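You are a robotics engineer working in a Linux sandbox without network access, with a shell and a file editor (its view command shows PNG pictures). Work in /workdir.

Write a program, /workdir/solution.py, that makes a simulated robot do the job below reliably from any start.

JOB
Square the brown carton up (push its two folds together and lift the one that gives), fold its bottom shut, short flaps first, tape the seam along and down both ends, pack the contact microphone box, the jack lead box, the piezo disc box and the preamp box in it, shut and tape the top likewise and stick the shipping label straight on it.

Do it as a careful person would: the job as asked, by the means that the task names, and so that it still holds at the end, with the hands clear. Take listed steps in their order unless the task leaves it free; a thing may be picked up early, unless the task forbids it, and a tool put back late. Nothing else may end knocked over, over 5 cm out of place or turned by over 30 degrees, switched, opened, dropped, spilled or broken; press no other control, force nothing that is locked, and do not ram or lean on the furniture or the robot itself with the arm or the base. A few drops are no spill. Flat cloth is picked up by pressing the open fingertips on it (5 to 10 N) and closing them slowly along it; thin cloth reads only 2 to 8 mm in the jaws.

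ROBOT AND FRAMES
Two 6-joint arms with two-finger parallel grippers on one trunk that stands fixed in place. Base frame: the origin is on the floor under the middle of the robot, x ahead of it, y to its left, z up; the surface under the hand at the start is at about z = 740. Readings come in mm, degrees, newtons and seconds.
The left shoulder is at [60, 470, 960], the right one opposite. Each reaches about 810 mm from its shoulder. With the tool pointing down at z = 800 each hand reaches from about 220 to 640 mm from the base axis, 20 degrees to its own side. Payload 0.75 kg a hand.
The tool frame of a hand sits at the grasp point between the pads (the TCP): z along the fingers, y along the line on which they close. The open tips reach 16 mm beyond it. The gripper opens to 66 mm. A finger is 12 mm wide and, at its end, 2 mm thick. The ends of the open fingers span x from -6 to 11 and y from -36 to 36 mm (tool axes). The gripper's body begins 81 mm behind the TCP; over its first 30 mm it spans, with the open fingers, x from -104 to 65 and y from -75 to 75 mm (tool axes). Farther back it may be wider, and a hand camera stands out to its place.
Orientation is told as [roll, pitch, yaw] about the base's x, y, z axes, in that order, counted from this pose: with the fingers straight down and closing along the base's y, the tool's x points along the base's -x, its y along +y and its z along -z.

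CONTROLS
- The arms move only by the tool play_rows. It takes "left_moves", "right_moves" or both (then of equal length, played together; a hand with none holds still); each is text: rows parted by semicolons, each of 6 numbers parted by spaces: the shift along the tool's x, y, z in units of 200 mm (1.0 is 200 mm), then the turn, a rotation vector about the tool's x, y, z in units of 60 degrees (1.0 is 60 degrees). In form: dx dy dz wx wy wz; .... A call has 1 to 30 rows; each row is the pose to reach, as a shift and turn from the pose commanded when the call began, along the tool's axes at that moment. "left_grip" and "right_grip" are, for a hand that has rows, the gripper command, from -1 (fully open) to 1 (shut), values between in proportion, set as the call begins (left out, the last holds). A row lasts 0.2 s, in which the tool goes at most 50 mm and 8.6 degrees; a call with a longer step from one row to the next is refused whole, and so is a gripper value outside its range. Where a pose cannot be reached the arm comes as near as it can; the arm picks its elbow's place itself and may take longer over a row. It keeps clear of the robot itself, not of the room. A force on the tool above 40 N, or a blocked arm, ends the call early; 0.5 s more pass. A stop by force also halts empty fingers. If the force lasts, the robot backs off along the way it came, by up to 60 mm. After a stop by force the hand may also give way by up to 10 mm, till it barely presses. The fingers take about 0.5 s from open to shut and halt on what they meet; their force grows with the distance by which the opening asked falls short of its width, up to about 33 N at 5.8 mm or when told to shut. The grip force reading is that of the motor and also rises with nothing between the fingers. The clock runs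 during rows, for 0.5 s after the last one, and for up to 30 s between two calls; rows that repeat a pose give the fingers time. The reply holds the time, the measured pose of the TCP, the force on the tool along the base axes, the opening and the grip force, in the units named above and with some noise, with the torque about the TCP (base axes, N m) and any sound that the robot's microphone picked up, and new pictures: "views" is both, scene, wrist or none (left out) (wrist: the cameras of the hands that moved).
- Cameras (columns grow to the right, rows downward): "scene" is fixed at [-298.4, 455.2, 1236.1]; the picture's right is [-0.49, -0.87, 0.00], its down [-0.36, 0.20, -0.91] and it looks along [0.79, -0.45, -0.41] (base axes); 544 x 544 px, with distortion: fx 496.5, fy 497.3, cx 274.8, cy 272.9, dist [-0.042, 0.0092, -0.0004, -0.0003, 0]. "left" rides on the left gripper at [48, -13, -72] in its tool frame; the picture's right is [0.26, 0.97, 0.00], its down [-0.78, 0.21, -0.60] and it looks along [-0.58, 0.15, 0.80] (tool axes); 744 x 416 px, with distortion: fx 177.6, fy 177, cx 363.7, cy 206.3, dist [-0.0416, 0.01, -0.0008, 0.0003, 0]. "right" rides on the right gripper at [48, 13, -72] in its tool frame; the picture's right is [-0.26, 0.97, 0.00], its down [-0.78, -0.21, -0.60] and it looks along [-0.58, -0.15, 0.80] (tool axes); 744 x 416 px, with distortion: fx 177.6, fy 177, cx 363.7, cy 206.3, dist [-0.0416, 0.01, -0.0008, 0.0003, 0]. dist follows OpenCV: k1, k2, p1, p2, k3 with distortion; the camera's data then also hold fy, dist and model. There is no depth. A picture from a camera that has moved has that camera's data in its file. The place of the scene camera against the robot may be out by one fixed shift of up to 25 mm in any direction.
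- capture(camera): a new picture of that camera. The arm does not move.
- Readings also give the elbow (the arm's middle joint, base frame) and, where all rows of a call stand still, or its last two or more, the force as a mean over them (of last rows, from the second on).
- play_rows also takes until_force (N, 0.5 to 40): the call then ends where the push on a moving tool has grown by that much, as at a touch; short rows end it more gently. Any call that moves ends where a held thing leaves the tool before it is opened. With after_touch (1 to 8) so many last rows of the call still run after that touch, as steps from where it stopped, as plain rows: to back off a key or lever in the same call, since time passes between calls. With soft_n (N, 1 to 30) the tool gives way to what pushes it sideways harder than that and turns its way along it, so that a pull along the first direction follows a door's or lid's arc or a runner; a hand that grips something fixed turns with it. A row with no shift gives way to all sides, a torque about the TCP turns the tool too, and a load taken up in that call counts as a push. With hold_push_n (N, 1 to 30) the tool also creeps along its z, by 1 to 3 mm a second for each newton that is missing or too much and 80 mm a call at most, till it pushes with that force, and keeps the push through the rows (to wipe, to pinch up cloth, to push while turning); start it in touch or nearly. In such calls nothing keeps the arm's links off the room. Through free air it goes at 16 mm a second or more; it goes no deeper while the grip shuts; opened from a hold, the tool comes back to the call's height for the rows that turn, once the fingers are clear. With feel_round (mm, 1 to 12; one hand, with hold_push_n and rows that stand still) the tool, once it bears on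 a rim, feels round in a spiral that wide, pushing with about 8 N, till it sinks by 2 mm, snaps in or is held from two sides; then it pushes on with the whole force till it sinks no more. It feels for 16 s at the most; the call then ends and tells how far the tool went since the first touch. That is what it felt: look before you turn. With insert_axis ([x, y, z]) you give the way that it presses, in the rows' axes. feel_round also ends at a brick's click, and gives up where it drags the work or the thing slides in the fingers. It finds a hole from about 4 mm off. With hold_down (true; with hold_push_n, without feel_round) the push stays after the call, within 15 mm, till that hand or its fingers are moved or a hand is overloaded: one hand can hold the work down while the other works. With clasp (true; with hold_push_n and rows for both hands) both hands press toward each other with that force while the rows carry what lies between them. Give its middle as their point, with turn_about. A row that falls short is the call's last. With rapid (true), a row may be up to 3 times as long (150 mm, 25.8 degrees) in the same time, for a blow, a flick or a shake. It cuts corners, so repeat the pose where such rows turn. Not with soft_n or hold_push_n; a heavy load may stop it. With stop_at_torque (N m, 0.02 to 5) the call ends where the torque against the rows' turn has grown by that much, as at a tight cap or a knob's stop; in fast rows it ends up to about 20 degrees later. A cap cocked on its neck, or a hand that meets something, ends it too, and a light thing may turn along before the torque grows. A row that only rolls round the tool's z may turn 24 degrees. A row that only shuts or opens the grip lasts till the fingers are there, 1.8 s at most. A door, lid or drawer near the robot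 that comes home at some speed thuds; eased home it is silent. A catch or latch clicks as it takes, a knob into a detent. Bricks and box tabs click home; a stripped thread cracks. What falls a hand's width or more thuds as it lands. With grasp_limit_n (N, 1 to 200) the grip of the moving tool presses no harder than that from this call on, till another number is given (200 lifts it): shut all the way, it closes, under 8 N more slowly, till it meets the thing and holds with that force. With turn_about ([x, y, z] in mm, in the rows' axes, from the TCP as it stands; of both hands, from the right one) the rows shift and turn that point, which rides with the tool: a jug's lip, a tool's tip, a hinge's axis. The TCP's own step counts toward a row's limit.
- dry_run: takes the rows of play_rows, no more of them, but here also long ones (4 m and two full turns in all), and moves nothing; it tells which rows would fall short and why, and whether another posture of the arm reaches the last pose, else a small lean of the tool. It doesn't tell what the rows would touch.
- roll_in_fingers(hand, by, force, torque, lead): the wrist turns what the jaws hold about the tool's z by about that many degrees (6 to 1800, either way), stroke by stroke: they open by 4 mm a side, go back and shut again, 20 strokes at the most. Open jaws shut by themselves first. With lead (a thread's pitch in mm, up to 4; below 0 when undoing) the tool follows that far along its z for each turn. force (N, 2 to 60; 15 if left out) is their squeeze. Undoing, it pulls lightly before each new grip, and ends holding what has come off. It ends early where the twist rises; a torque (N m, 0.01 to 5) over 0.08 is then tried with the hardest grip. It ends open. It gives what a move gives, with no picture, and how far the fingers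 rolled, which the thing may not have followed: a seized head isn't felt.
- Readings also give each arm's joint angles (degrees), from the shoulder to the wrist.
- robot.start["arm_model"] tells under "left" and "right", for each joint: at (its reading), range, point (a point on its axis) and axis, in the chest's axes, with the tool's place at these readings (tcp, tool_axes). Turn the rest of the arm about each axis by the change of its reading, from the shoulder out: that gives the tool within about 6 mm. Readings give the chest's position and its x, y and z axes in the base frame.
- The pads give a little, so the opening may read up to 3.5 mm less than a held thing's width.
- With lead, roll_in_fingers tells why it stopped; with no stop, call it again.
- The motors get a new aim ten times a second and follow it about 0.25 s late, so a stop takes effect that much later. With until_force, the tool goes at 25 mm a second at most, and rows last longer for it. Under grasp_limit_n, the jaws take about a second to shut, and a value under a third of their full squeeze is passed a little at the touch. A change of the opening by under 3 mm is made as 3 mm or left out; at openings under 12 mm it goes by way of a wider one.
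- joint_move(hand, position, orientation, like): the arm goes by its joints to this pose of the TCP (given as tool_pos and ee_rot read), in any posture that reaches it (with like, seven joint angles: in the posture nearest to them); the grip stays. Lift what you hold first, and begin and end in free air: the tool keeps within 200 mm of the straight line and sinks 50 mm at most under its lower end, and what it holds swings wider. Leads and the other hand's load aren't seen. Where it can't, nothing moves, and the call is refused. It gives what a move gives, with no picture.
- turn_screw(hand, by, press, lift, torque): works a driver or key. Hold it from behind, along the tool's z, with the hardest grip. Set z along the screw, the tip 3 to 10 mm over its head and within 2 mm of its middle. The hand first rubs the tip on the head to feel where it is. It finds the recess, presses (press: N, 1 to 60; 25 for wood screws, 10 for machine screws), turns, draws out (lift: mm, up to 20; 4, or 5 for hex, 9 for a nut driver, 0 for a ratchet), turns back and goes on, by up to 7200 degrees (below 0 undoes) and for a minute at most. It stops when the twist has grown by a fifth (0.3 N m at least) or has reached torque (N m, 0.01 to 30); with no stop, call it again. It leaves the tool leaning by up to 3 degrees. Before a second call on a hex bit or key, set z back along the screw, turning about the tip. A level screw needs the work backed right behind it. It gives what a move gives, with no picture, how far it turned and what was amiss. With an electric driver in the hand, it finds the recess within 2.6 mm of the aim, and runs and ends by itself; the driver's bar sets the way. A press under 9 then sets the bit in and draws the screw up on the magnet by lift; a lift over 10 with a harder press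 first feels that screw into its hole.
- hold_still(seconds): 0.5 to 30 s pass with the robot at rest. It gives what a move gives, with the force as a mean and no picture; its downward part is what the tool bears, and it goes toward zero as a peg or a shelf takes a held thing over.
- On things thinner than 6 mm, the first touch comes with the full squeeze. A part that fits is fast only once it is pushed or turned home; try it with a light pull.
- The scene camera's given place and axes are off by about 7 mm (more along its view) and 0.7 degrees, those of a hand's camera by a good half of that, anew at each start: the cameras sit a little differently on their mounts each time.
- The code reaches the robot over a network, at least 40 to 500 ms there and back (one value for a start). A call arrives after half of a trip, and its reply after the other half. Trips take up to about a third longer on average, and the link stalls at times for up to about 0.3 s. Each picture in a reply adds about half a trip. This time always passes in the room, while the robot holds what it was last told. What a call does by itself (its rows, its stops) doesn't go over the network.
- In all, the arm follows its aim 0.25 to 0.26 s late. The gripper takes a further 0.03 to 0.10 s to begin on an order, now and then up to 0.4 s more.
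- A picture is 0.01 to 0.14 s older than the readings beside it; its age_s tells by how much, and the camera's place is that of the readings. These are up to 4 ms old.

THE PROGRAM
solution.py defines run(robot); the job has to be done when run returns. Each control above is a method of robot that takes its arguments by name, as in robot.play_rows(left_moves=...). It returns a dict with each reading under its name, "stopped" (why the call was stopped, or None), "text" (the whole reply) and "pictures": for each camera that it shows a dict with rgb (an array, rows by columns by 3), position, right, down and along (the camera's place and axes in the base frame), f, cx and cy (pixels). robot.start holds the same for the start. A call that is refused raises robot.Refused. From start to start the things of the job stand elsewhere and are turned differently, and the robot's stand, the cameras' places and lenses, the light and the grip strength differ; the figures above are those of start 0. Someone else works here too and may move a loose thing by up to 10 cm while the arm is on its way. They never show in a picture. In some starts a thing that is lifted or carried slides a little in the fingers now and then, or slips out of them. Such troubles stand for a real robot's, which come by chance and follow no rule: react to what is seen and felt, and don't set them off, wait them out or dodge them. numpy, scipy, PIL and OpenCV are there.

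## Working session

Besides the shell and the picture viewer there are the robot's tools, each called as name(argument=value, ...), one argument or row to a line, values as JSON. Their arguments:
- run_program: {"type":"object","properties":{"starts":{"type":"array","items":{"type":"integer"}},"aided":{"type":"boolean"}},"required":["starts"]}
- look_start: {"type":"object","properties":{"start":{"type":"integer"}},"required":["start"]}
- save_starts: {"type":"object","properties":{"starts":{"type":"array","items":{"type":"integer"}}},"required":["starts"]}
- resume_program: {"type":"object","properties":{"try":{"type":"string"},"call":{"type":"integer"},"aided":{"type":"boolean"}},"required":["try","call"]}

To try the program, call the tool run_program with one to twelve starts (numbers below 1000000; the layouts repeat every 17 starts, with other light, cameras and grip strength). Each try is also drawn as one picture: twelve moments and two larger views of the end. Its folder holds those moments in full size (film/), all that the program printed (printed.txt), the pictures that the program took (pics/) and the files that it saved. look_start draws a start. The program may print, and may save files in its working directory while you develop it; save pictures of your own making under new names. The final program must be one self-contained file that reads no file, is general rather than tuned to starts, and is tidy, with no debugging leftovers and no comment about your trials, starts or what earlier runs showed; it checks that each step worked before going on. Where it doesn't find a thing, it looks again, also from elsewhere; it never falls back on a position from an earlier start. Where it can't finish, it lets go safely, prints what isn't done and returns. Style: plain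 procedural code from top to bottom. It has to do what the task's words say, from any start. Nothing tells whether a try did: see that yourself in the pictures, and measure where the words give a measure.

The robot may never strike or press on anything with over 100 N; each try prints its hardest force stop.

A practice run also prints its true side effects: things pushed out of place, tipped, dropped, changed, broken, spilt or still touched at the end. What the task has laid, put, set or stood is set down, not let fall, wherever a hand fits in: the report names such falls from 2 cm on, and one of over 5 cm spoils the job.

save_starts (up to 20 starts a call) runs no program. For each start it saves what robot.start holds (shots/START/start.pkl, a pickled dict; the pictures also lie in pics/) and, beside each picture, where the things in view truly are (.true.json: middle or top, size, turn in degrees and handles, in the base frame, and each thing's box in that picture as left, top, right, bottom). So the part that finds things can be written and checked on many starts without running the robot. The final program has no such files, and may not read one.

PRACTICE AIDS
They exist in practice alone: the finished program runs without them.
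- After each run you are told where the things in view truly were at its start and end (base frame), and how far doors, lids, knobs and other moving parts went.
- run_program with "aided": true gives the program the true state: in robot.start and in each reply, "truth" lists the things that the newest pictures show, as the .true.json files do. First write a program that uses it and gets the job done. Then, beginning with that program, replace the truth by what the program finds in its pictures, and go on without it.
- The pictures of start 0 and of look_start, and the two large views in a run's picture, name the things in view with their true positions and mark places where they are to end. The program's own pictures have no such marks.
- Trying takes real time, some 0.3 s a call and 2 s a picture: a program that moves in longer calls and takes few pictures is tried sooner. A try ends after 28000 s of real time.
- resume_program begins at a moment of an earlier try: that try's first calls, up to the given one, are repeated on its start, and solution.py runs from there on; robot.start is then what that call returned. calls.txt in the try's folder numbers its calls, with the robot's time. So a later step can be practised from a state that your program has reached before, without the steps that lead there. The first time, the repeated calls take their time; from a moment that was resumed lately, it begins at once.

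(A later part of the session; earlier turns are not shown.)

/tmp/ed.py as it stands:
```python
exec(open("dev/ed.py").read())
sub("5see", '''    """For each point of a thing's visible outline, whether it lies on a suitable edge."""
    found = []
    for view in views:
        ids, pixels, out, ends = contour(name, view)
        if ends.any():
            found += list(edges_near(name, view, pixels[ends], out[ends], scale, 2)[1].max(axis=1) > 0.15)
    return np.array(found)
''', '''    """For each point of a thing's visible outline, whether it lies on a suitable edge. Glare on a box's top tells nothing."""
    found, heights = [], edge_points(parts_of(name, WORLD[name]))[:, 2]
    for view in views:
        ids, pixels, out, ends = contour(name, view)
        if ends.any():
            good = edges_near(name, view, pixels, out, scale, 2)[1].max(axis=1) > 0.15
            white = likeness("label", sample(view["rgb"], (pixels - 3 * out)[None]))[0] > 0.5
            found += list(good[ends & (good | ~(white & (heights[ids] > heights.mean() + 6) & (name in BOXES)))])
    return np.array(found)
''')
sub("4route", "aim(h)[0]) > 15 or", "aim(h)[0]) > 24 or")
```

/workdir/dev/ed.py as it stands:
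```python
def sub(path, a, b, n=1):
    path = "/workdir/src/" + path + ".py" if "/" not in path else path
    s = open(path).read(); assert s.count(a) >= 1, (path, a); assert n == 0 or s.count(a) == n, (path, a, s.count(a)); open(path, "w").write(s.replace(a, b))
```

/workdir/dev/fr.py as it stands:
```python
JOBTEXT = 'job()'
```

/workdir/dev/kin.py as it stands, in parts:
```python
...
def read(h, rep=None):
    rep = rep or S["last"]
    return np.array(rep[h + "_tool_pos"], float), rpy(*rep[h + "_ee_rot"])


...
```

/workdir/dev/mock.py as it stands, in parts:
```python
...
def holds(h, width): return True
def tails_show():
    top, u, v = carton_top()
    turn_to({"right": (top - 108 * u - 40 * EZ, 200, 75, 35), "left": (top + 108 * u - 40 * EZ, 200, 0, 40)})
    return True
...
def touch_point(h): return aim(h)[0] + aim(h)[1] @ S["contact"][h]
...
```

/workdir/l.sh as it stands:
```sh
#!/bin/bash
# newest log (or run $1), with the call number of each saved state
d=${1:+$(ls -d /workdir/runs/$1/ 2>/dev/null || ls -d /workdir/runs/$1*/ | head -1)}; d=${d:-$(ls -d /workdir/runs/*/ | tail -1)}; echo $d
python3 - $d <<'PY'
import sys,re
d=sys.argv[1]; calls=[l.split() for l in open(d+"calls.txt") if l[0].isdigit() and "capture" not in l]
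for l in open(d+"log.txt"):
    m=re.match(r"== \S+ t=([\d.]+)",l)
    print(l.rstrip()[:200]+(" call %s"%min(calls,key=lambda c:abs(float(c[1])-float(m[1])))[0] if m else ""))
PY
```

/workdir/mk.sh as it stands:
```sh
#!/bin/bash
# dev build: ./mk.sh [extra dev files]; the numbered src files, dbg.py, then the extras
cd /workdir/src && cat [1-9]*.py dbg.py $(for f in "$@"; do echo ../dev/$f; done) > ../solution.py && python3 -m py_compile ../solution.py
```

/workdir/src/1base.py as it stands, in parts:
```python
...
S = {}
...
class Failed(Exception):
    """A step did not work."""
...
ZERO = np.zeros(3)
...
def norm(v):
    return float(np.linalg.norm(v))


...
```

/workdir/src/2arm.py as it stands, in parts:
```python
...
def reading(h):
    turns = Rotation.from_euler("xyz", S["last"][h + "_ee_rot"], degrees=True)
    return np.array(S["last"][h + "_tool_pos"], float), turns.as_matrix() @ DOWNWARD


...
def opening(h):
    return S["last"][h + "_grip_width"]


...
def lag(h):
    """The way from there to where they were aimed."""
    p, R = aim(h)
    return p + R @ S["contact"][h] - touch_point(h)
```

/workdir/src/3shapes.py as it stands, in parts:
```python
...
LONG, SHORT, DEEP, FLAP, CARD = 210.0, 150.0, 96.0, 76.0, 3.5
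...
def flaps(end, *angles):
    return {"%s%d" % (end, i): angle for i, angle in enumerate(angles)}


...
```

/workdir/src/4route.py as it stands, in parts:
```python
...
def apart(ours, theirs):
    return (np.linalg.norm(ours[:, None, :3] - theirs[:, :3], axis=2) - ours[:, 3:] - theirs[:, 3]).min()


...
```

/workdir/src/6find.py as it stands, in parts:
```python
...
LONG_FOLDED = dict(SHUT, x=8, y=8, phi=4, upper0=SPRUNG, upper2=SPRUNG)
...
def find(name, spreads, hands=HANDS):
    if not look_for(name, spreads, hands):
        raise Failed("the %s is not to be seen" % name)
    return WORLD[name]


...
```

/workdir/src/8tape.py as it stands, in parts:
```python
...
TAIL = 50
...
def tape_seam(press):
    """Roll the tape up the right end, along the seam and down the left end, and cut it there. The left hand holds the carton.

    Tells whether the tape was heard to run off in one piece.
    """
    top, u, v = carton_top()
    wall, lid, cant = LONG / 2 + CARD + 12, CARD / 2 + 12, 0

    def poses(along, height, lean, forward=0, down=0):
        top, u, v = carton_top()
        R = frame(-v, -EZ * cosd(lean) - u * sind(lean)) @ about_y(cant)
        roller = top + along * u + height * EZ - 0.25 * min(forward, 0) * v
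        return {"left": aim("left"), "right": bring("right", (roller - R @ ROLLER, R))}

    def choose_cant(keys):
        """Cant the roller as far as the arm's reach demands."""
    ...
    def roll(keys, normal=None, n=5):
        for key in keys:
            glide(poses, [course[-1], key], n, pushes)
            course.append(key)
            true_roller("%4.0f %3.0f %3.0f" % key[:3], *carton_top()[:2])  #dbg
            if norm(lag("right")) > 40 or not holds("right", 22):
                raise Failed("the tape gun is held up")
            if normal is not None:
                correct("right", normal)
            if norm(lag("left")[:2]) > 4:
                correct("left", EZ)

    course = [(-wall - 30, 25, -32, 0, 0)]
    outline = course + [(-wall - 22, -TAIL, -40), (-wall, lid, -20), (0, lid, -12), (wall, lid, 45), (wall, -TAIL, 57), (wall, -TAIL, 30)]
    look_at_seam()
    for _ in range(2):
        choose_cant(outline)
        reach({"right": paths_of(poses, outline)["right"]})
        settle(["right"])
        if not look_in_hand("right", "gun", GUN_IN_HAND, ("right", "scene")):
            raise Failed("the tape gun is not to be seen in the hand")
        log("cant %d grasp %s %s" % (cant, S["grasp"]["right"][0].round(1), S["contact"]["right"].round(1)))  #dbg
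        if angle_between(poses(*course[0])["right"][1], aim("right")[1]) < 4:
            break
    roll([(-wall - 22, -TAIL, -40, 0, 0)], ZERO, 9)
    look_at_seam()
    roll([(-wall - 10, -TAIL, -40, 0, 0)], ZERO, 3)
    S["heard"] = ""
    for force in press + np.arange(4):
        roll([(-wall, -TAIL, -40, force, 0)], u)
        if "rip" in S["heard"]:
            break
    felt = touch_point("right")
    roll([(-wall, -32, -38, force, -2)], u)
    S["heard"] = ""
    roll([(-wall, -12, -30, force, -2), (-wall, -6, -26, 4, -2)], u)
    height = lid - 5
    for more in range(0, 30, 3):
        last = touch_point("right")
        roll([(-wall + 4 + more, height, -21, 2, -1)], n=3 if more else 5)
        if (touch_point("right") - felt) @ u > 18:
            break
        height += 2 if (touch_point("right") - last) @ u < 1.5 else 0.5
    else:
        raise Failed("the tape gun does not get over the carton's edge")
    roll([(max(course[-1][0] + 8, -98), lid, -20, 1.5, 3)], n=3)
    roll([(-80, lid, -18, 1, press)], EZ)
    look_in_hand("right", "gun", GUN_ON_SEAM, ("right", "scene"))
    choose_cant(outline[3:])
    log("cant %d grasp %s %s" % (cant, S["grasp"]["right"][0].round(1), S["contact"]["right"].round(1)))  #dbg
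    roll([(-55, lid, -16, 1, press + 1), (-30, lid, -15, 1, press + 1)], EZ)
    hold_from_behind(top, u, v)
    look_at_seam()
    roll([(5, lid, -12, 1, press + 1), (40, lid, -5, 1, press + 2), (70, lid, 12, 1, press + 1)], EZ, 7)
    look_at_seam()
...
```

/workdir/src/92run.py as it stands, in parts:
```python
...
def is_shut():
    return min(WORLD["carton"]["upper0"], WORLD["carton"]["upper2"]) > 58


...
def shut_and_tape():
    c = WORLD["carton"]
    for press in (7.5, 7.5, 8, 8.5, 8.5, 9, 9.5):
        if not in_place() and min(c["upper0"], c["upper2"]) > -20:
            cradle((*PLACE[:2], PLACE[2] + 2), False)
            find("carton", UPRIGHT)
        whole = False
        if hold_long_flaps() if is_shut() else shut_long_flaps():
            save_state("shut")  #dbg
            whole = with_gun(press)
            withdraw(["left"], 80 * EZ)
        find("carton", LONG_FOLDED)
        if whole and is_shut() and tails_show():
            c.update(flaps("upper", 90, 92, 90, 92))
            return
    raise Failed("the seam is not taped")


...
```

```bash
cd /workdir && cat dev/edge.sh; for s in 14 17 33; do echo == $s; grep -nE "^  (-1[0-9][0-9]| -[0-9][0-9]) |FAILED|== (gun|taped)" runs/092_start$s/log.txt | cut -c1-130 | head -60; done
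```

```text
#!/bin/bash
# near-edge table of every taping in a run: command along,height > true along,height
cd /workdir
for d in runs/$1*; do grep -E "^ +(-1[0-9][0-9]| -[89].) .* read " $d/log.txt | awk -v n=$(basename $d | cut -d_ -f2) '$2>-10 {if ($2==-6) printf "\n%s ", n; t=$11; gsub(/[][]/,"",t); split(t,a,","); printf "%s,%s>%s,%s%s ", $1,$2,a[1],a[3],($0~/snap/?"SNAP":($NF~/^r+$/?"r":""))}'; done; echo
== 14
50:== gun t=346.6
54:  -142 -50 -40 read [-141,2,-47] F [-1,1,-1] w 21.8 true [-136,9,-46] lean -39 tip -1 c [2,1] L[-3,-5,0] 
56:  -130 -50 -40 read [-129,-2,-53] F [-12,13,-6] w 21.8 true [-125,4,-54] lean -40 tip -0 c [2,0] L[-3,-5,0] 
57:  -120 -50 -40 read [-122,-3,-51] F [-18,11,-6] w 22.0 true [-120,4,-53] lean -38 tip -2 c [2,-4] L[-2,-1,0] 
58:  -120 -50 -40 read [-119,-2,-49] F [-14,5,-6] w 22.2 true [-120,4,-55] lean -37 tip -1 c [1,-5] L[-3,-1,1] 
59:  -120 -50 -40 read [-114,1,-49] F [-15,7,-6] w 22.9 true [-120,5,-60] lean -35 tip -1 c [2,-5] L[-2,0,1] 
60:  -120 -50 -40 read [-110,-1,-52] F [-15,8,-7] w 23.5 true [-119,4,-67] lean -34 tip -0 c [2,-5] L[-3,0,1] 
61:  -120 -32 -38 read [-100,3,-27] F [-15,10,-8] w 24.6 true [-121,5,-52] lean -28 tip 0 c [2,-5] L[-3,0,1] 
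62:  -120 -12 -30 read [-97,-1,-12] F [-15,11,-8] w 24.6 true [-121,0,-34] lean -20 tip 1 c [2,-5] L[-3,0,1] r
63:  -120  -6 -26 read [-98,3,0] F [-10,12,-4] w 24.6 true [-121,2,-19] lean -17 tip 1 c [1,-6] L[-2,1,1] 
64:  -116   9 -21 read [-109,-1,7] F [-8,11,-4] w 23.1 true [-119,5,-4] lean -14 tip -2 c [1,-6] L[-2,1,1] 
65:  -114  11 -21 read [-109,-1,7] F [-8,9,-5] w 23.1 true [-121,5,-4] lean -14 tip -2 c [1,-6] L[-2,1,1] 
66:  -110  13 -21 read [-108,0,12] F [-10,11,-2] w 23.1 true [-118,6,1] lean -14 tip -2 c [1,-6] L[-2,1,0] 
67:  -108  15 -21 read [-105,0,15] F [-9,12,-3] w 23.1 true [-113,5,4] lean -14 tip -2 c [1,-6] L[-2,1,1] 
68:  -104  15 -21 read [-105,1,15] F [-10,11,-2] w 22.9 true [-113,6,5] lean -14 tip -2 c [1,-6] L[-3,2,1] 
69:  -102  17 -21 read [-103,0,16] F [-10,11,-2] w 22.9 true [-112,6,7] lean -14 tip -2 c [2,-6] L[-3,2,1] 
70:   -98  18 -21 read [-84,2,19] F [-5,11,-4] w 22.0 true [-78,10,16] lean -20 tip -3 c [2,-6] L[-2,2,1] 
71:   -90  14 -20 read [-83,0,15] F [-9,9,2] w 22.0 true [-78,8,11] lean -19 tip -3 c [1,-7] L[-2,2,1] snap, r
72:   -80  14 -18 read [-78,-2,14] F [-6,8,6] w 21.8 true [-70,6,12] lean -18 tip -3 c [1,-7] L[-2,3,1] r
75:   -55  14 -16 read [-55,-3,9] F [-6,7,7] w 22.0 true [-44,-2,11] lean -18 tip 0 c [1,-8] L[-2,4,1] r
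76:   -30  14 -15 read [-30,-1,7] F [-6,9,6] w 22.2 true [-19,-1,10] lean -17 tip 0 c [2,-9] L[-2,5,1] r
97:== taped t=456.0
107:== gun+ t=527.3
111:  -142 -50 -40 read [-142,-3,-55] F [-2,0,-1] w 21.8 true [-138,2,-53] lean -40 tip -0 c [2,1] L[-1,0,0] 
113:  -130 -50 -40 read [-129,-1,-55] F [-14,13,-7] w 21.8 true [-125,5,-54] lean -41 tip -1 c [1,1] L[-1,0,0] 
114:  -120 -50 -40 read [-119,-5,-50] F [-19,12,-6] w 22.2 true [-119,1,-53] lean -38 tip -2 c [1,1] L[-1,0,0] 
115:  -120 -32 -38 read [-113,-1,-32] F [-8,1,-10] w 23.1 true [-120,5,-43] lean -33 tip -1 c [1,1] L[-1,0,0] 
116:  -120 -12 -30 read [-112,2,-10] F [-17,12,-5] w 23.1 true [-119,8,-20] lean -25 tip -1 c [1,1] L[-1,0,0] 
117:  -120  -6 -26 read [-110,4,-3] F [-14,13,-4] w 23.1 true [-120,9,-11] lean -21 tip -1 c [1,1] L[-1,0,1] 
118:  -116   9 -21 read [-109,2,12] F [-10,12,-2] w 22.4 true [-111,7,6] lean -18 tip -1 c [1,1] L[-1,-1,1] 
119:  -114   9 -21 read [-109,1,11] F [-10,13,-2] w 22.4 true [-113,6,5] lean -18 tip -1 c [1,1] L[-1,-1,0] 
120:  -110  11 -21 read [-109,1,12] F [-10,12,-3] w 22.4 true [-111,8,7] lean -18 tip -2 c [1,1] L[-1,-1,0] 
121:  -108  13 -21 read [-95,3,15] F [-8,12,-2] w 21.8 true [-90,10,13] lean -21 tip -2 c [1,1] L[-1,-1,0] 
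122:   -98  14 -20 read [-90,0,12] F [-8,12,0] w 21.8 true [-87,8,11] lean -20 tip -2 c [1,1] L[-1,-1,0] 
123:   -80  14 -18 read [-77,-3,11] F [-7,9,5] w 21.8 true [-73,4,10] lean -18 tip -2 c [1,1] L[-1,-1,1] r
126:   -55  14 -16 read [-55,0,9] F [-7,8,6] w 21.8 true [-49,4,11] lean -17 tip -1 c [1,1] L[-1,-1,1] r
127:   -30  14 -15 read [-30,-2,10] F [-5,8,6] w 21.8 true [-24,1,11] lean -15 tip -1 c [1,1] L[-1,-1,0] r
148:== taped+ t=621.6
226:== gun++ t=1118.4
230:  -142 -50 -40 read [-142,-2,-51] F [8,-8,-2] w 21.8 true [-138,3,-49] lean -40 tip -1 c [2,2] L[-1,0,-1] 
232:  -130 -50 -40 read [-130,-1,-53] F [-9,11,-10] w 21.8 true [-126,4,-51] lean -40 tip -0 c [2,2] L[-1,0,-1] 
233:  -120 -50 -40 read [-121,-1,-49] F [-14,9,-8] w 22.0 true [-119,3,-51] lean -39 tip -1 c [2,2] L[-1,0,-1]  r
234:  -120 -32 -38 read [-113,-1,-31] F [-15,8,-9] w 22.9 true [-119,3,-42] lean -34 tip -1 c [2,2] L[-2,-1,0] snap, r
235:  -120 -12 -30 read [-111,1,-9] F [-14,10,-9] w 23.1 true [-121,2,-20] lean -25 tip 0 c [2,2] L[-2,0,-1] 
236:  -120  -6 -26 read [-110,2,-4] F [-10,10,-7] w 23.1 true [-121,2,-14] lean -21 tip 1 c [2,2] L[-2,0,-1] r
237:  -116   9 -21 read [-110,2,11] F [-7,9,-6] w 22.4 true [-112,6,5] lean -19 tip -1 c [2,2] L[-2,0,-1] 
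238:  -114  11 -21 read [-109,1,11] F [-10,10,-6] w 22.2 true [-112,6,6] lean -18 tip -1 c [2,2] L[-2,0,-1] 
239:  -110  13 -21 read [-99,2,15] F [-6,10,-6] w 22.0 true [-93,9,12] lean -21 tip -2 c [2,2] L[-2,0,-1] 
240:   -98  14 -20 read [-91,-1,13] F [-6,8,-2] w 22.0 true [-85,6,12] lean -21 tip -2 c [2,2] L[-2,0,-1] r
241:   -80  14 -18 read [-79,-1,12] F [-5,7,4] w 21.8 true [-72,5,12] lean -19 tip -1 c [2,2] L[-1,0,-1] 
244:   -55  14 -16 read [-56,-3,10] F [-5,8,4] w 21.8 true [-49,0,12] lean -17 tip -1 c [2,2] L[-2,0,-1] r
245:   -30  14 -15 read [-32,0,9] F [-3,7,2] w 22.0 true [-24,1,12] lean -16 tip -0 c [2,2] L[-2,0,-1] r
266:== taped++ t=1208.4
== 17
66:== gun t=415.0
71:  -142 -50 -40 read [-141,0,-44] F [-1,1,0] w 22.0 true [-142,6,-42] lean -40 tip -3 c [-2,3] L[-2,-3,1] 
73:  -130 -50 -40 read [-130,-1,-53] F [-15,16,-4] w 22.0 true [-131,5,-52] lean -40 tip -2 c [-3,3] L[-2,-3,1] 
74:  -120 -50 -40 read [-111,-4,-50] F [-19,15,-4] w 23.2 true [-125,2,-64] lean -34 tip -2 c [-3,3] L[-2,-2,1] 
75:  -120 -50 -40 read [-108,-1,-50] F [-18,14,-4] w 23.5 true [-125,4,-66] lean -33 tip -2 c [-3,3] L[-3,-3,0] 
76:  -120 -50 -40 read [-107,0,-49] F [-19,13,-4] w 23.8 true [-124,6,-66] lean -32 tip -2 c [-3,3] L[-3,-3,0] 
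77:  -120 -50 -40 read [-107,0,-49] F [-18,12,-5] w 23.8 true [-124,5,-67] lean -32 tip -2 c [-3,3] L[-3,-3,0] 
78:  -120 -32 -38 read [-99,0,-30] F [-9,3,-10] w 25.0 true [-125,3,-52] lean -28 tip -1 c [-2,3] L[-3,-2,0] 
79:  FAILED the tape gun is held up
80:== taped t=460.5
90:== gun+ t=533.1
94:  -142 -50 -40 read [-142,-2,-50] F [-1,1,-1] w 22.0 true [-142,5,-49] lean -39 tip -5 c [-1,3] L[-1,-1,0] rsnap
96:  -130 -50 -40 read [-128,0,-54] F [-14,15,-5] w 22.0 true [-130,6,-53] lean -40 tip -5 c [-2,3] L[-1,-1,0] 
97:  -120 -50 -40 read [-110,-3,-50] F [-17,13,-5] w 23.5 true [-125,3,-64] lean -34 tip -6 c [-2,3] L[-1,-1,0] 
98:  -120 -32 -38 read [-105,2,-26] F [-14,10,-6] w 24.0 true [-123,5,-42] lean -30 tip -5 c [-2,3] L[-1,-1,0] 
99:  -120 -12 -30 read [-104,0,-12] F [-15,12,-3] w 24.0 true [-123,4,-26] lean -22 tip -6 c [-2,3] L[-1,-1,1] 
100:  -120  -6 -26 read [-103,2,-5] F [-10,11,-4] w 24.0 true [-125,7,-18] lean -18 tip -6 c [-2,3] L[-1,-1,1] 
101:  -116   9 -21 read [-109,1,10] F [-10,13,-1] w 23.0 true [-123,5,2] lean -15 tip -6 c [-2,3] L[-1,-1,0] 
102:  -114  11 -21 read [-107,0,12] F [-8,9,-2] w 22.8 true [-118,4,6] lean -16 tip -7 c [-2,3] L[-1,-1,0] 
103:  -110  11 -21 read [-106,1,13] F [-11,13,-1] w 22.8 true [-117,5,6] lean -16 tip -7 c [-2,3] L[-1,-1,0] 
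104:  -108  13 -21 read [-106,0,13] F [-11,13,-1] w 22.8 true [-117,3,7] lean -16 tip -7 c [-2,3] L[-1,-1,0] 
105:  -104  15 -21 read [-104,0,16] F [-11,12,0] w 22.8 true [-116,3,9] lean -15 tip -6 c [-2,3] L[-1,-1,0] 
106:  -102  16 -21 read [-88,2,17] F [-8,12,-1] w 22.0 true [-89,6,15] lean -20 tip -6 c [-2,3] L[-1,-1,0] 
107:   -94  14 -20 read [-86,-1,14] F [-6,9,1] w 22.0 true [-85,2,12] lean -20 tip -6 c [-2,3] L[-1,-1,0] snap, r
108:   -80  14 -18 read [-77,-3,12] F [-6,8,5] w 22.0 true [-73,1,13] lean -18 tip -6 c [-2,3] L[-1,-1,0] r
111:   -55  14 -16 read [-54,-4,8] F [-6,10,8] w 22.5 true [-45,-3,11] lean -18 tip 0 c [-2,3] L[-1,0,0] r
112:   -30  14 -15 read [-30,-1,7] F [-5,8,7] w 22.5 true [-20,1,11] lean -18 tip 0 c [-2,3] L[-1,-1,0] r
133:== taped+ t=636.5
143:== gun++ t=698.8
147:  -142 -50 -40 read [-145,-2,-49] F [0,0,-1] w 22.0 true [-146,4,-48] lean -39 tip -4 c [-2,3] L[-1,0,0] 
149:  -130 -50 -40 read [-130,-1,-55] F [-15,16,-5] w 22.0 true [-129,4,-53] lean -41 tip -3 c [-4,3] L[-1,1,0] 
150:  -120 -50 -40 read [-108,-2,-49] F [-19,15,-4] w 23.8 true [-125,5,-65] lean -33 tip -4 c [-4,3] L[-1,0,0] 
151:  -120 -32 -38 read [-108,0,-27] F [-13,9,-6] w 23.8 true [-124,5,-44] lean -30 tip -4 c [-4,3] L[-1,0,0] 
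152:  -120 -12 -30 read [-105,0,-11] F [-17,14,-3] w 24.0 true [-124,4,-24] lean -23 tip -4 c [-4,3] L[-1,0,1] 
153:  -120  -6 -26 read [-104,3,-6] F [-8,8,-5] w 24.0 true [-125,5,-19] lean -19 tip -3 c [-4,3] L[-1,0,1] 
154:  -116   9 -21 read [-108,2,8] F [-9,13,-2] w 23.2 true [-125,9,-1] lean -15 tip -6 c [-3,4] L[-1,-1,1] 
155:  -114  11 -21 read [-109,1,10] F [-9,12,-2] w 23.0 true [-123,6,2] lean -15 tip -5 c [-3,4] L[-1,-1,1] 
156:  -110  13 -21 read [-105,1,14] F [-9,13,-1] w 22.8 true [-119,6,5] lean -15 tip -5 c [-3,4] L[-1,-1,1] r
157:  -108  13 -21 read [-105,0,14] F [-11,14,-1] w 22.8 true [-119,6,6] lean -15 tip -5 c [-3,4] L[-1,-1,1] 
158:  -104  15 -21 read [-103,0,17] F [-11,13,1] w 22.8 true [-116,5,9] lean -15 tip -5 c [-3,4] L[-1,-1,1] 
159:  -102  16 -21 read [-87,2,18] F [-9,14,-1] w 22.0 true [-87,5,16] lean -20 tip -4 c [-3,4] L[-1,-1,1] 
160:   -94  14 -20 read [-83,-1,13] F [-7,13,1] w 22.0 true [-83,3,12] lean -20 tip -5 c [-3,4] L[-1,-1,1] r
161:   -80  14 -18 read [-77,-4,12] F [-7,10,7] w 22.0 true [-73,-3,11] lean -18 tip -3 c [-3,4] L[-1,-1,1] r
164:   -55  14 -16 read [-53,-6,6] F [-6,10,8] w 22.5 true [-45,-3,10] lean -18 tip 0 c [-3,4] L[-1,-1,0] r
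165:   -30  14 -15 read [-30,-2,5] F [-5,10,7] w 22.5 true [-18,0,11] lean -19 tip 0 c [-3,4] L[-1,-1,0] r
186:== taped++ t=804.8
274:== gun+++ t=1298.2
278:  -142 -50 -40 read [-141,-2,-52] F [4,-5,-2] w 22.0 true [-138,4,-53] lean -40 tip -0 c [1,2] L[-3,-1,-1] 
280:  -130 -50 -40 read [-131,0,-53] F [-11,13,-8] w 22.0 true [-129,6,-55] lean -40 tip -0 c [1,2] L[-3,0,-1] 
281:  -120 -50 -40 read [-109,-6,-49] F [-14,8,-9] w 23.5 true [-120,-1,-66] lean -34 tip -0 c [1,2] L[-3,-1,-1] 
282:  -120 -32 -38 read [-108,0,-31] F [-12,9,-9] w 23.2 true [-120,6,-49] lean -32 tip -1 c [1,2] L[-3,-1,-1] rsnap, r
283:  -120 -12 -30 read [-105,-1,-9] F [-13,12,-6] w 23.2 true [-120,4,-24] lean -24 tip -1 c [1,2] L[-3,-1,-1] 
284:  -120  -6 -26 read [-105,4,-3] F [-10,13,-6] w 23.2 true [-122,8,-18] lean -19 tip -1 c [1,2] L[-3,-1,-1] 
285:  -116   9 -21 read [-106,2,8] F [-7,12,-5] w 23.0 true [-121,6,-4] lean -15 tip -0 c [1,2] L[-3,-1,-1] 
286:  -114  11 -21 read [-107,2,10] F [-8,12,-4] w 22.8 true [-121,9,-2] lean -15 tip -2 c [1,2] L[-3,0,-1] 
287:  -110  13 -21 read [-106,2,12] F [-8,11,-5] w 22.8 true [-117,8,2] lean -15 tip -2 c [1,2] L[-3,0,-1] 
288:  -108  15 -21 read [-103,3,15] F [-8,12,-2] w 22.8 true [-116,7,5] lean -15 tip -1 c [1,2] L[-3,0,-1] 
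289:  -104  15 -21 read [-101,3,17] F [-8,13,-3] w 22.8 true [-113,8,6] lean -15 tip -2 c [1,2] L[-3,0,-1] 
290:  -102  16 -21 read [-101,2,17] F [-8,12,-3] w 22.8 true [-113,6,7] lean -15 tip -1 c [1,2] L[-3,0,-1] 
291:   -98  18 -21 read [-99,2,19] F [-9,12,-2] w 22.8 true [-112,6,8] lean -15 tip -2 c [2,3] L[-3,-1,0] 
== 33
45:== gun t=326.5
50:  -142 -50 -40 read [-144,-2,-48] F [0,1,0] w 22.0 true [-141,-3,-49] lean -39 tip -4 c [0,0] L[-2,-5,0] 
52:  -130 -50 -40 read [-130,0,-54] F [-14,15,-7] w 22.0 true [-126,-1,-55] lean -40 tip -4 c [-1,-1] L[-1,-5,0] 
53:  -120 -50 -40 read [-114,-4,-50] F [-19,13,-5] w 22.9 true [-123,-5,-63] lean -34 tip -3 c [-1,-2] L[-2,-3,1] 
54:  -120 -50 -40 read [-113,-2,-51] F [-18,12,-4] w 23.0 true [-123,-2,-67] lean -33 tip -4 c [-1,-2] L[-2,-2,0] 
55:  -120 -50 -40 read [-113,-2,-51] F [-20,12,-6] w 23.2 true [-122,-4,-66] lean -33 tip -3 c [-1,-2] L[-2,-2,0] 
56:  -120 -50 -40 read [-112,0,-50] F [-11,2,-8] w 23.2 true [-121,-2,-66] lean -34 tip -4 c [0,-3] L[-2,-2,1] 
57:  -120 -32 -38 read [-104,3,-28] F [-11,3,-10] w 24.8 true [-123,-1,-52] lean -28 tip -3 c [0,-3] L[-2,-1,1] 
58:  -120 -12 -30 read [-99,0,-11] F [-18,13,-3] w 24.8 true [-124,-3,-32] lean -20 tip -3 c [0,-3] L[-2,-1,1] r
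59:  -120  -6 -26 read [-102,5,-3] F [-10,11,-4] w 24.5 true [-123,1,-20] lean -18 tip -3 c [0,-3] L[-2,-1,1] 
60:  -116   9 -21 read [-110,1,7] F [-9,12,-2] w 23.0 true [-123,-1,-3] lean -14 tip -5 c [0,-3] L[-2,-1,0] 
61:  -114  11 -21 read [-108,1,10] F [-10,13,0] w 22.9 true [-119,-3,0] lean -15 tip -4 c [0,-3] L[-2,-1,0] 
62:  -110  11 -21 read [-108,1,11] F [-11,13,0] w 22.9 true [-119,-3,1] lean -14 tip -5 c [-1,-4] L[-2,-1,0] 
63:  -108  13 -21 read [-104,1,15] F [-11,13,1] w 22.9 true [-116,-3,5] lean -14 tip -5 c [-1,-4] L[-2,-1,1] 
64:  -104  14 -21 read [-103,1,16] F [-10,11,0] w 22.9 true [-116,-1,5] lean -14 tip -6 c [0,-5] L[-2,-1,1] 
65:  -102  16 -21 read [-99,1,19] F [-10,13,1] w 22.9 true [-109,-4,9] lean -15 tip -4 c [0,-5] L[-2,-1,1] 
66:   -98  16 -21 read [-84,2,19] F [-7,12,-2] w 22.0 true [-79,-6,15] lean -20 tip -3 c [0,-5] L[-2,-1,1] 
67:   -90  14 -20 read [-82,0,14] F [-7,10,2] w 21.8 true [-76,-9,12] lean -20 tip -3 c [0,-5] L[-2,0,1] snap, r
68:   -80  14 -18 read [-75,-3,11] F [-7,10,6] w 22.0 true [-66,-16,11] lean -19 tip -2 c [0,-5] L[-1,0,1] r
71:   -55  14 -16 read [-52,-5,7] F [-5,8,8] w 22.5 true [-36,-16,10] lean -20 tip 2 c [-1,-6] L[-1,1,1] r
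72:   -30  14 -15 read [-29,-3,6] F [-4,10,8] w 22.5 true [-13,-16,10] lean -19 tip 2 c [-1,-6] L[-1,1,1] r
93:== taped t=432.1
103:== gun+ t=499.9
107:  -142 -50 -40 read [-142,-1,-49] F [4,-5,-4] w 22.0 true [-139,-4,-52] lean -40 tip -3 c [0,0] L[-1,-3,0] 
109:  -130 -50 -40 read [-131,-1,-53] F [-15,15,-5] w 22.0 true [-127,-1,-54] lean -40 tip -3 c [-1,-1] L[-1,-3,0] 
110:  -120 -50 -40 read [-116,-3,-50] F [-19,13,-5] w 22.9 true [-122,-6,-65] lean -35 tip -3 c [-1,-1] L[-1,-3,0] 
111:  -120 -50 -40 read [-114,-3,-50] F [-20,10,-6] w 23.0 true [-122,-4,-66] lean -34 tip -4 c [-1,-1] L[-1,-3,0] 
112:  -120 -50 -40 read [-114,-1,-50] F [-16,9,-7] w 23.0 true [-121,-2,-66] lean -34 tip -4 c [-1,-1] L[-1,-3,0] 
113:  -120 -50 -40 read [-113,-1,-51] F [-21,11,-6] w 23.0 true [-122,-3,-67] lean -33 tip -3 c [-1,-1] L[-1,-3,0] 
114:  -120 -32 -38 read [-108,2,-31] F [-12,3,-10] w 24.3 true [-123,0,-52] lean -29 tip -3 c [-1,-1] L[-1,-3,0] 
115:  -120 -12 -30 read [-103,1,-10] F [-19,14,-4] w 24.7 true [-123,-1,-29] lean -21 tip -4 c [-1,-1] L[-1,-3,0] r
116:  -120  -6 -26 read [-104,6,-1] F [-9,10,-5] w 24.5 true [-123,1,-18] lean -19 tip -3 c [-1,-1] L[-1,-3,1] 
117:  -116   9 -21 read [-111,1,8] F [-10,13,0] w 23.0 true [-119,-1,1] lean -16 tip -5 c [-1,-1] L[-1,-3,0] 
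118:  -114  11 -21 read [-109,2,12] F [-10,13,-1] w 22.7 true [-118,-2,4] lean -16 tip -5 c [-1,-1] L[-1,-2,0] 
119:  -110  11 -21 read [-109,2,13] F [-11,12,0] w 22.7 true [-115,-3,5] lean -16 tip -4 c [-1,-1] L[-1,-3,0] 
120:  -108  13 -21 read [-96,3,16] F [-7,12,-2] w 22.0 true [-90,0,13] lean -20 tip -4 c [-1,-1] L[-1,-3,0] 
121:  -104  14 -21 read [-92,2,14] F [-8,13,0] w 22.0 true [-88,-4,11] lean -20 tip -3 c [-1,-1] L[-1,-3,0] 
122:   -96  14 -20 read [-87,1,14] F [-8,12,2] w 22.0 true [-84,-6,10] lean -19 tip -3 c [-1,-1] L[-1,-3,0] r
123:   -80  14 -18 read [-76,-2,12] F [-6,10,7] w 22.0 true [-68,-10,12] lean -19 tip -3 c [-1,-1] L[-1,-2,0] r
126:   -55  14 -16 read [-54,-4,9] F [-6,10,8] w 22.3 true [-40,-8,12] lean -19 tip 1 c [-1,-1] L[-1,-2,1] r
127:   -30  14 -15 read [-30,-1,8] F [-5,9,8] w 22.3 true [-18,-4,10] lean -17 tip 0 c [-1,-1] L[-1,-2,1] r
148:== taped+ t=598.4
233:== gun++ t=1074.5
237:  -142 -50 -40 read [-145,0,-49] F [2,-3,-1] w 22.0 true [-142,-2,-50] lean -39 tip -0 c [1,0] L[-3,-1,0] 
239:  -130 -50 -40 read [-128,0,-53] F [-11,14,-8] w 22.0 true [-126,-1,-55] lean -40 tip -0 c [1,1] L[-3,-1,0] 
240:  -120 -50 -40 read [-114,-4,-49] F [-15,12,-6] w 22.9 true [-121,-6,-62] lean -35 tip -0 c [1,1] L[-4,-1,1] 
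241:  -120 -32 -38 read [-109,0,-29] F [-15,11,-8] w 23.2 true [-120,-2,-45] lean -32 tip -0 c [1,0] L[-4,-1,1] rsnap, r
242:  -120 -12 -30 read [-107,0,-10] F [-13,12,-6] w 23.2 true [-120,0,-24] lean -23 tip -1 c [1,0] L[-4,-1,1] 
243:  -120  -6 -26 read [-106,2,-4] F [-8,12,-6] w 23.0 true [-121,-1,-17] lean -19 tip 0 c [1,0] L[-4,-1,0] 
244:  -116   9 -21 read [-111,5,10] F [-9,13,-4] w 22.1 true [-114,2,4] lean -18 tip -1 c [1,0] L[-3,0,0] 
245:  -114  11 -21 read [-111,3,11] F [-8,12,-4] w 22.1 true [-115,-1,4] lean -18 tip -1 c [1,0] L[-3,0,0] 
246:  -110  13 -21 read [-109,4,14] F [-9,12,-3] w 22.1 true [-111,1,8] lean -18 tip -1 c [1,0] L[-3,0,0] 
247:  -108  13 -21 read [-96,3,14] F [-6,12,-3] w 22.0 true [-95,3,11] lean -20 tip -1 c [1,0] L[-3,0,0] 
248:   -98  14 -20 read [-91,2,14] F [-6,12,0] w 22.0 true [-89,-1,10] lean -19 tip -1 c [1,0] L[-3,-1,1] 
249:   -80  14 -18 read [-80,1,12] F [-5,11,4] w 22.0 true [-74,-4,11] lean -18 tip -0 c [1,0] L[-3,-1,1] r
252:   -55  14 -16 read [-55,-2,10] F [-4,9,5] w 22.0 true [-49,-5,10] lean -16 tip -2 c [1,0] L[-4,0,1] r
253:   -30  14 -15 read [-30,-2,9] F [-3,5,3] w 22.1 true [-23,-9,10] lean -16 tip -0 c [1,0] L[-3,-1,1] r
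274:== taped++ t=1171.1
294:== gun+++ t=1276.0
298:  -142 -50 -40 read [-140,-2,-51] F [7,-8,-3] w 22.0 true [-139,-4,-53] lean -39 tip 0 c [1,1] L[-1,0,0] 
```

```bash
cd /workdir && cp -r src src_bak_ctx11 && grep -n "def holds" -A8 src/*.py && python3 - <<'E'
exec(open("dev/ed.py").read())
sub("8tape", '''            if norm(lag("right")) > 40 or not holds("right", 22):
''', '''            if norm(lag("right")) > 40 or not -3 < opening("right") - rest < 4.5:
''')
sub("8tape", '''    wall, lid, cant = LONG / 2 + CARD + 12, CARD / 2 + 12, 0
''', '''    wall, lid, cant, rest = LONG / 2 + CARD + 12, CARD / 2 + 12, 0, opening("right")
''')
sub("8tape", '''    course = [(-wall - 30, 25, -32, 0, 0)]
''', '''    def pried():
        """By how much the push on the roller forces the jaws apart. The roller then trails the hand's reading."""
        return np.clip(opening("right") - rest, 0, 2)

    def reached():
        return touch_point("right") @ u - 8 * pried()

    course = [(-wall - 30, 25, -32, 0, 0)]
''')
sub("8tape", '''    roll([(-wall - 10, -TAIL, -40, 0, 0)], ZERO, 3)
    S["heard"] = ""
''', '''    rest = opening("right")
    roll([(-wall - 10, -TAIL, -40, 0, 0)], ZERO, 3)
    S["heard"] = ""
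''')
sub("8tape", '''        if "rip" in S["heard"]:
            break
    felt = touch_point("right")
''', '''        if "rip" in S["heard"] or pried() > 0.5:
            break
    felt = reached()
''')
sub("8tape", '''    height = lid - 5
    for more in range(0, 30, 3):
        last = touch_point("right")
        roll([(-wall + 4 + more, height, -21, 2, -1)], n=3 if more else 5)
        if (touch_point("right") - felt) @ u > 18:
            break
        height += 2 if (touch_point("right") - last) @ u < 1.5 else 0.5
    else:
        raise Failed("the tape gun does not get over the carton's edge")
    roll([(max(course[-1][0] + 8, -98), lid, -20, 1.5, 3)], n=3)
''', '''    along, height = 4 - wall, lid - 5
    for step in range(18):
        last = reached()
        roll([(along, height, -21, 2, -1)], n=3 if step else 5)
        if reached() - felt > 18:
            break
        if pried() > 0.45 and height < lid + 10:
            height += 3.5
        else:
            along, height = along + 3, min(height, lid) + (2 if reached() - last < 1.5 else 0.5)
    else:
        raise Failed("the tape gun does not get over the carton's edge")
    roll([(max(along + 4, -103), lid, -20, 1.5, 3)], n=3)
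''')
sub("92run", '''        find("carton", LONG_FOLDED)
        if whole and is_shut() and tails_show():
            c.update(flaps("upper", 90, 92, 90, 92))
            return
''', '''        find("carton", LONG_FOLDED)
        if whole and max(c["upper0"], c["upper2"]) > 58:
            c.update(flaps("upper", 90, 92, 90, 92))
            if tails_show():
                return
''')
E
grep -n "^SHUT\|^LONG_FOLDED\|^UPRIGHT\|^LYING\|^FLAT\|^SHORT_FOLDED" -A1 src/*.py; cat s.sh r.sh; grep -n "gun" runs/092_start{14,17,33}/log.txt | grep "==" ; cat dev/fa.py
```

```text
src/6find.py:131:def holds(h, width):
src/6find.py-132-    return abs(opening(h) - width + 1) < 4
src/6find.py-133-
src/6find.py-134-
src/6find.py-135-def bring(h, pose):
src/6find.py-136-    """The tool pose that brings what the hand holds to a pose."""
src/6find.py-137-    p, R = S["grasp"][h]
src/6find.py-138-    return pose[0] - pose[1] @ R.T @ p, pose[1] @ R.T
src/6find.py-139-
src/6find.py:4:FLAT = dict(x=8, y=8, z=1.5, phi=6)
src/6find.py:5:LYING = dict(x=8, y=8, phi=4, theta=6)
src/6find.py:6:UPRIGHT = dict(x=8, y=8, z=1, phi=5, theta=5, upper0=8, upper1=8, upper2=8, upper3=8)
src/6find.py:7:SHUT = dict(x=4, y=4, phi=2, theta=3, lower0=5, lower2=5)
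src/6find.py-8-SPRUNG = 9
src/6find.py:9:SHORT_FOLDED = dict(UPRIGHT, upper1=SPRUNG, upper3=SPRUNG)
src/6find.py:10:LONG_FOLDED = dict(SHUT, x=8, y=8, phi=4, upper0=SPRUNG, upper2=SPRUNG)
src/6find.py-11-CALIBRATION_VIEWS = ((280, 0, 70, 0), (250, -50, 55, -40), (270, 55, 60, 70), (300, 25, 42, -80), (250, -30, 50, 110),
#!/bin/bash
# one-line digest of each log of a run
cd /workdir
for d in runs/$1*; do r=$(basename $d); echo -n "$r: "; ./l.sh $r | grep -E "^==|tails|FAILED|DROPPED|MOVED|unseen|!!|Error" | grep -v "held thing left the tool; the commanded" | sed -E -e 's/^== ([^ ]*) t=[0-9.]* call ([0-9]*)/\1:\2/; s/^ +//' | cut -c1-110 | tr '\n' ' ' | cut -c1-${2:-700}; echo; done
#!/bin/bash
# ./r.sh 'python statements' [dev files] -> builds a solution that loads whichever saved state fits the resumed moment (its name is in `tag`)
cd /workdir; python3 -c 'import sys; print("JOBTEXT = %r" % sys.argv[1])' "$1" > dev/fr.py; shift; ./mk.sh "$@" fr.py fb.py
runs/092_start14/log.txt:50:== gun t=346.6
runs/092_start14/log.txt:107:== gun+ t=527.3
runs/092_start14/log.txt:226:== gun++ t=1118.4
runs/092_start17/log.txt:66:== gun t=415.0
runs/092_start17/log.txt:90:== gun+ t=533.1
runs/092_start17/log.txt:143:== gun++ t=698.8
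runs/092_start17/log.txt:274:== gun+++ t=1298.2
runs/092_start17/log.txt:329:== gun++++ t=1467.7
runs/092_start33/log.txt:45:== gun t=326.5
runs/092_start33/log.txt:103:== gun+ t=499.9
runs/092_start33/log.txt:233:== gun++ t=1074.5
runs/092_start33/log.txt:294:== gun+++ t=1276.0
_run = run
def run(robot):
    guarded(lambda: _run(robot))
```

```bash
cd /workdir && for s in 14 17 33; do ./l.sh 092_start$s | grep -E "^== (gun|shut|s4|s8)" | tr '\n' ' '; echo; done; cat dev/fb.py; ./r.sh 'log("whole %s" % tape_seam(7.5)); lay_back("right"); withdraw(["left"], 80*EZ); find("carton", LONG_FOLDED); tails_show()'
```

```text
== s4 t=272.7 call 116 == shut t=323.9 call 151 == gun t=346.6 call 164 == shut+ t=506.2 call 281 == gun+ t=527.3 call 292 == s8 t=1053.5 call 579 == shut++ t=1093.1 call 606 == gun++ t=1118.4 call 621 
== s4 t=335.5 call 153 == shut t=389.5 call 193 == gun t=415.0 call 209 == shut+ t=514.9 call 259 == gun+ t=533.1 call 268 == shut++ t=680.8 call 372 == gun++ t=698.8 call 381 == s8 t=1230.9 call 673 == shut+++ t=1274.1 call 705 == gun+++ t=1298.2 call 720 == shut++++ t=1446.7 call 830 == gun++++ t=1467.7 call 842 
== s4 t=259.5 call 116 == shut t=302.2 call 146 == gun t=326.5 call 161 == shut+ t=478.4 call 275 == gun+ t=499.9 call 287 == s8 t=1008.9 call 571 == shut++ t=1052.4 call 604 == gun++ t=1074.5 call 617 == shut+++ t=1251.7 call 746 == gun+++ t=1276.0 call 761 
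def run(robot):
    def job():
        tag = load_any(robot)
        exec(JOBTEXT)
    guarded(job)
```

resume_program(
  try="092_start14",
  call=164,
  aided=true,
)

```text
start 14: the program ran to its end; ended at 491 s after 99 calls; force stops 0; side effects: none; picture: runs/093_start14/film.png
truly, at the start (base frame, mm): brown carton middle [425.0, 85.0, 742.0], turned -90.0 degrees; contact microphone box middle [599.0, 438.0, 765.0], turned 136.0 degrees; brown carton inside top [382.0, 85.0, 818.0], turned -90.0 degrees; jack lead box middle [570.0, 285.0, 765.0], turned -16.0 degrees; piezo disc box middle [475.0, 304.0, 763.0], turned 5.0 degrees; preamp box middle [481.0, 421.0, 766.0], turned 64.0 degrees; shipping label middle [453.0, -422.0, 815.0], turned -91.0 degrees; brown carton back bottom flap middle [338.0, -65.0, 751.0], turned to 0.0 degrees (shut 90.0, open 0.0); order board middle [444.0, 350.0, 744.0], turned -85.0 degrees; brown carton front bottom flap middle [338.0, 85.0, 742.0], turned to 0.0 degrees (shut 90.0, open 0.0); brown carton left bottom flap middle [342.0, 115.0, 748.0], turned to 0.0 degrees (shut 90.0, open 0.0); brown carton back wall middle [425.0, -65.0, 751.0], turned to 178.0 degrees (shut 90.0, open 0.0); brown carton left wall middle [425.0, 115.0, 748.0], turned to 2.0 degrees (shut 90.0, open 0.0); brown carton back top flap middle [511.0, -65.0, 751.0], turned to 0.0 degrees (shut 90.0, open 0.0); brown carton front top flap middle [511.0, 85.0, 742.0], turned to 0.0 degrees (shut 90.0, open 0.0); brown carton left top flap middle [507.0, 115.0, 748.0], turned to 0.0 degrees (shut 90.0, open 0.0)
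truly, at the end (base frame, mm): brown carton middle [339.0, -90.0, 864.0], turned -35.0 degrees; contact microphone box middle [599.0, 438.0, 765.0], turned 136.0 degrees; brown carton inside top [384.0, -27.0, 906.0], turned -35.0 degrees; jack lead box middle [570.0, 285.0, 765.0], turned -16.0 degrees; piezo disc box middle [475.0, 304.0, 763.0], turned 5.0 degrees; preamp box middle [481.0, 421.0, 766.0], turned 64.0 degrees; shipping label middle [453.0, -422.0, 815.0], turned -91.0 degrees; brown carton left bottom flap middle [327.0, 14.0, 907.0], turned to 92.2 degrees (shut 90.0, open 0.0); brown carton right bottom flap middle [438.0, -66.0, 905.0], turned to 94.2 degrees (shut 90.0, open 0.0); brown carton left wall middle [295.0, 36.0, 864.0], turned to 91.1 degrees (shut 90.0, open 0.0); brown carton right wall middle [470.0, -87.0, 864.0], turned to 91.1 degrees (shut 90.0, open 0.0); brown carton front bottom flap middle [361.0, -58.0, 912.0], turned to 90.4 degrees (shut 90.0, open 0.0); brown carton back bottom flap middle [404.0, 6.0, 912.0], turned to 90.4 degrees (shut 90.0, open 0.0); brown carton back wall middle [426.0, 38.0, 864.0], turned to 88.9 degrees (shut 90.0, open 0.0); brown carton right top flap middle [469.0, -87.0, 782.0], turned to 0.9 degrees (shut 90.0, open 0.0); brown carton left top flap middle [295.0, 36.0, 782.0], turned to -1.3 degrees (shut 90.0, open 0.0)
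truly, parts that move: brown carton back bottom flap turns from 90 (shut) to 0 (open) degrees: 0 at the start, -14.4 to 90.4 on the way, 90.4 at the end; brown carton front bottom flap turns from 90 (shut) to 0 (open) degrees: 0 at the start, -1.5 to 90.5 on the way, 90.4 at the end; brown carton left bottom flap turns from 90 (shut) to 0 (open) degrees: 0 at the start, -0.4 to 148.4 on the way, 92.2 at the end; brown carton back wall turns from 90 (shut) to 0 (open) degrees: 178 at the start, 45 to 178 on the way, 88.9 at the end; brown carton left wall turns from 90 (shut) to 0 (open) degrees: 2 at the start, 2 to 135 on the way, 91.1 at the end; brown carton back top flap turns from 90 (shut) to 0 (open) degrees: 0 at the start, -1.4 to 4.3 on the way, 2.1 at the end; brown carton front top flap turns from 90 (shut) to 0 (open) degrees: 0 at the start, 0 to 6.1 on the way, 0.2 at the end; brown carton left top flap turns from 90 (shut) to 0 (open) degrees: 0 at the start, -1.4 to 0 on the way, -1.3 at the end
```

resume_program(
  try="092_start17",
  call=209,
  aided=true,
)

```text
start 17: the program ran to its end; ended at 500 s after 65 calls; force stops 0; side effects: pk carton back bottom is still touched; pk gun is still touched; picture: runs/094_start17/film.png
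truly, at the start (base frame, mm): brown carton middle [425.0, 85.0, 742.0], turned -90.0 degrees; contact microphone box middle [418.0, 416.0, 767.0], turned 76.0 degrees; brown carton inside top [382.0, 85.0, 818.0], turned -90.0 degrees; jack lead box middle [453.0, 251.0, 764.0], turned -176.0 degrees; piezo disc box middle [603.0, 314.0, 762.0], turned 47.0 degrees; preamp box middle [312.0, 270.0, 766.0], turned 41.0 degrees; shipping label middle [427.0, -441.0, 815.0], turned -84.0 degrees; brown carton back bottom flap middle [338.0, -65.0, 751.0], turned to 0.0 degrees (shut 90.0, open 0.0); brown carton back wall middle [425.0, -65.0, 751.0], turned to 178.0 degrees (shut 90.0, open 0.0); brown carton right bottom flap middle [342.0, -95.0, 744.0], turned to -0.0 degrees (shut 90.0, open 0.0); brown carton front bottom flap middle [338.0, 85.0, 742.0], turned to 0.0 degrees (shut 90.0, open 0.0); brown carton left bottom flap middle [342.0, 115.0, 748.0], turned to 0.0 degrees (shut 90.0, open 0.0); brown carton left wall middle [425.0, 115.0, 748.0], turned to 2.0 degrees (shut 90.0, open 0.0); brown carton back top flap middle [511.0, -65.0, 751.0], turned to 0.0 degrees (shut 90.0, open 0.0); order board middle [442.0, 357.0, 744.0], turned -83.0 degrees; brown carton front top flap middle [511.0, 85.0, 742.0], turned to 0.0 degrees (shut 90.0, open 0.0)
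truly, at the end (base frame, mm): brown carton middle [347.0, -76.0, 864.0], turned -35.0 degrees; contact microphone box middle [418.0, 416.0, 767.0], turned 76.0 degrees; brown carton inside top [392.0, -12.0, 904.0], turned -35.0 degrees; jack lead box middle [453.0, 251.0, 764.0], turned -176.0 degrees; piezo disc box middle [603.0, 314.0, 762.0], turned 47.0 degrees; preamp box middle [312.0, 270.0, 766.0], turned 41.0 degrees; shipping label middle [427.0, -441.0, 815.0], turned -84.0 degrees; brown carton back bottom flap middle [412.0, 21.0, 909.0], turned to 90.4 degrees (shut 90.0, open 0.0); brown carton left bottom flap middle [335.0, 29.0, 905.0], turned to 92.1 degrees (shut 90.0, open 0.0); brown carton back wall middle [433.0, 52.0, 860.0], turned to 88.7 degrees (shut 90.0, open 0.0); red tape gun middle [218.0, 92.0, 1026.0], turned -37.0 degrees; brown carton front bottom flap middle [370.0, -44.0, 911.0], turned to 90.4 degrees (shut 90.0, open 0.0); brown carton left wall middle [303.0, 50.0, 862.0], turned to 91.3 degrees (shut 90.0, open 0.0); brown carton back top flap middle [425.0, 40.0, 776.0], turned to 18.7 degrees (shut 90.0, open 0.0); brown carton left top flap middle [301.0, 49.0, 779.0], turned to -1.2 degrees (shut 90.0, open 0.0); brown carton front top flap middle [344.0, -80.0, 778.0], turned to -5.2 degrees (shut 90.0, open 0.0)
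truly, parts that move: brown carton back bottom flap turns from 90 (shut) to 0 (open) degrees: 0 at the start, -14.7 to 90.4 on the way, 90.4 at the end; brown carton back wall turns from 90 (shut) to 0 (open) degrees: 178 at the start, 45 to 178 on the way, 88.7 at the end; brown carton right bottom flap turns from 90 (shut) to 0 (open) degrees: -0 at the start, -0.2 to 159.3 on the way, 93.2 at the end; brown carton front bottom flap turns from 90 (shut) to 0 (open) degrees: 0 at the start, -1.5 to 90.5 on the way, 90.4 at the end; brown carton left bottom flap turns from 90 (shut) to 0 (open) degrees: 0 at the start, -0.2 to 167.4 on the way, 92.1 at the end; brown carton left wall turns from 90 (shut) to 0 (open) degrees: 2 at the start, 2 to 135 on the way, 91.3 at the end; brown carton back top flap turns from 90 (shut) to 0 (open) degrees: 0 at the start, -1.5 to 18.7 on the way, 18.7 at the end; brown carton front top flap turns from 90 (shut) to 0 (open) degrees: 0 at the start, -5.6 to 6.4 on the way, -5.2 at the end
```

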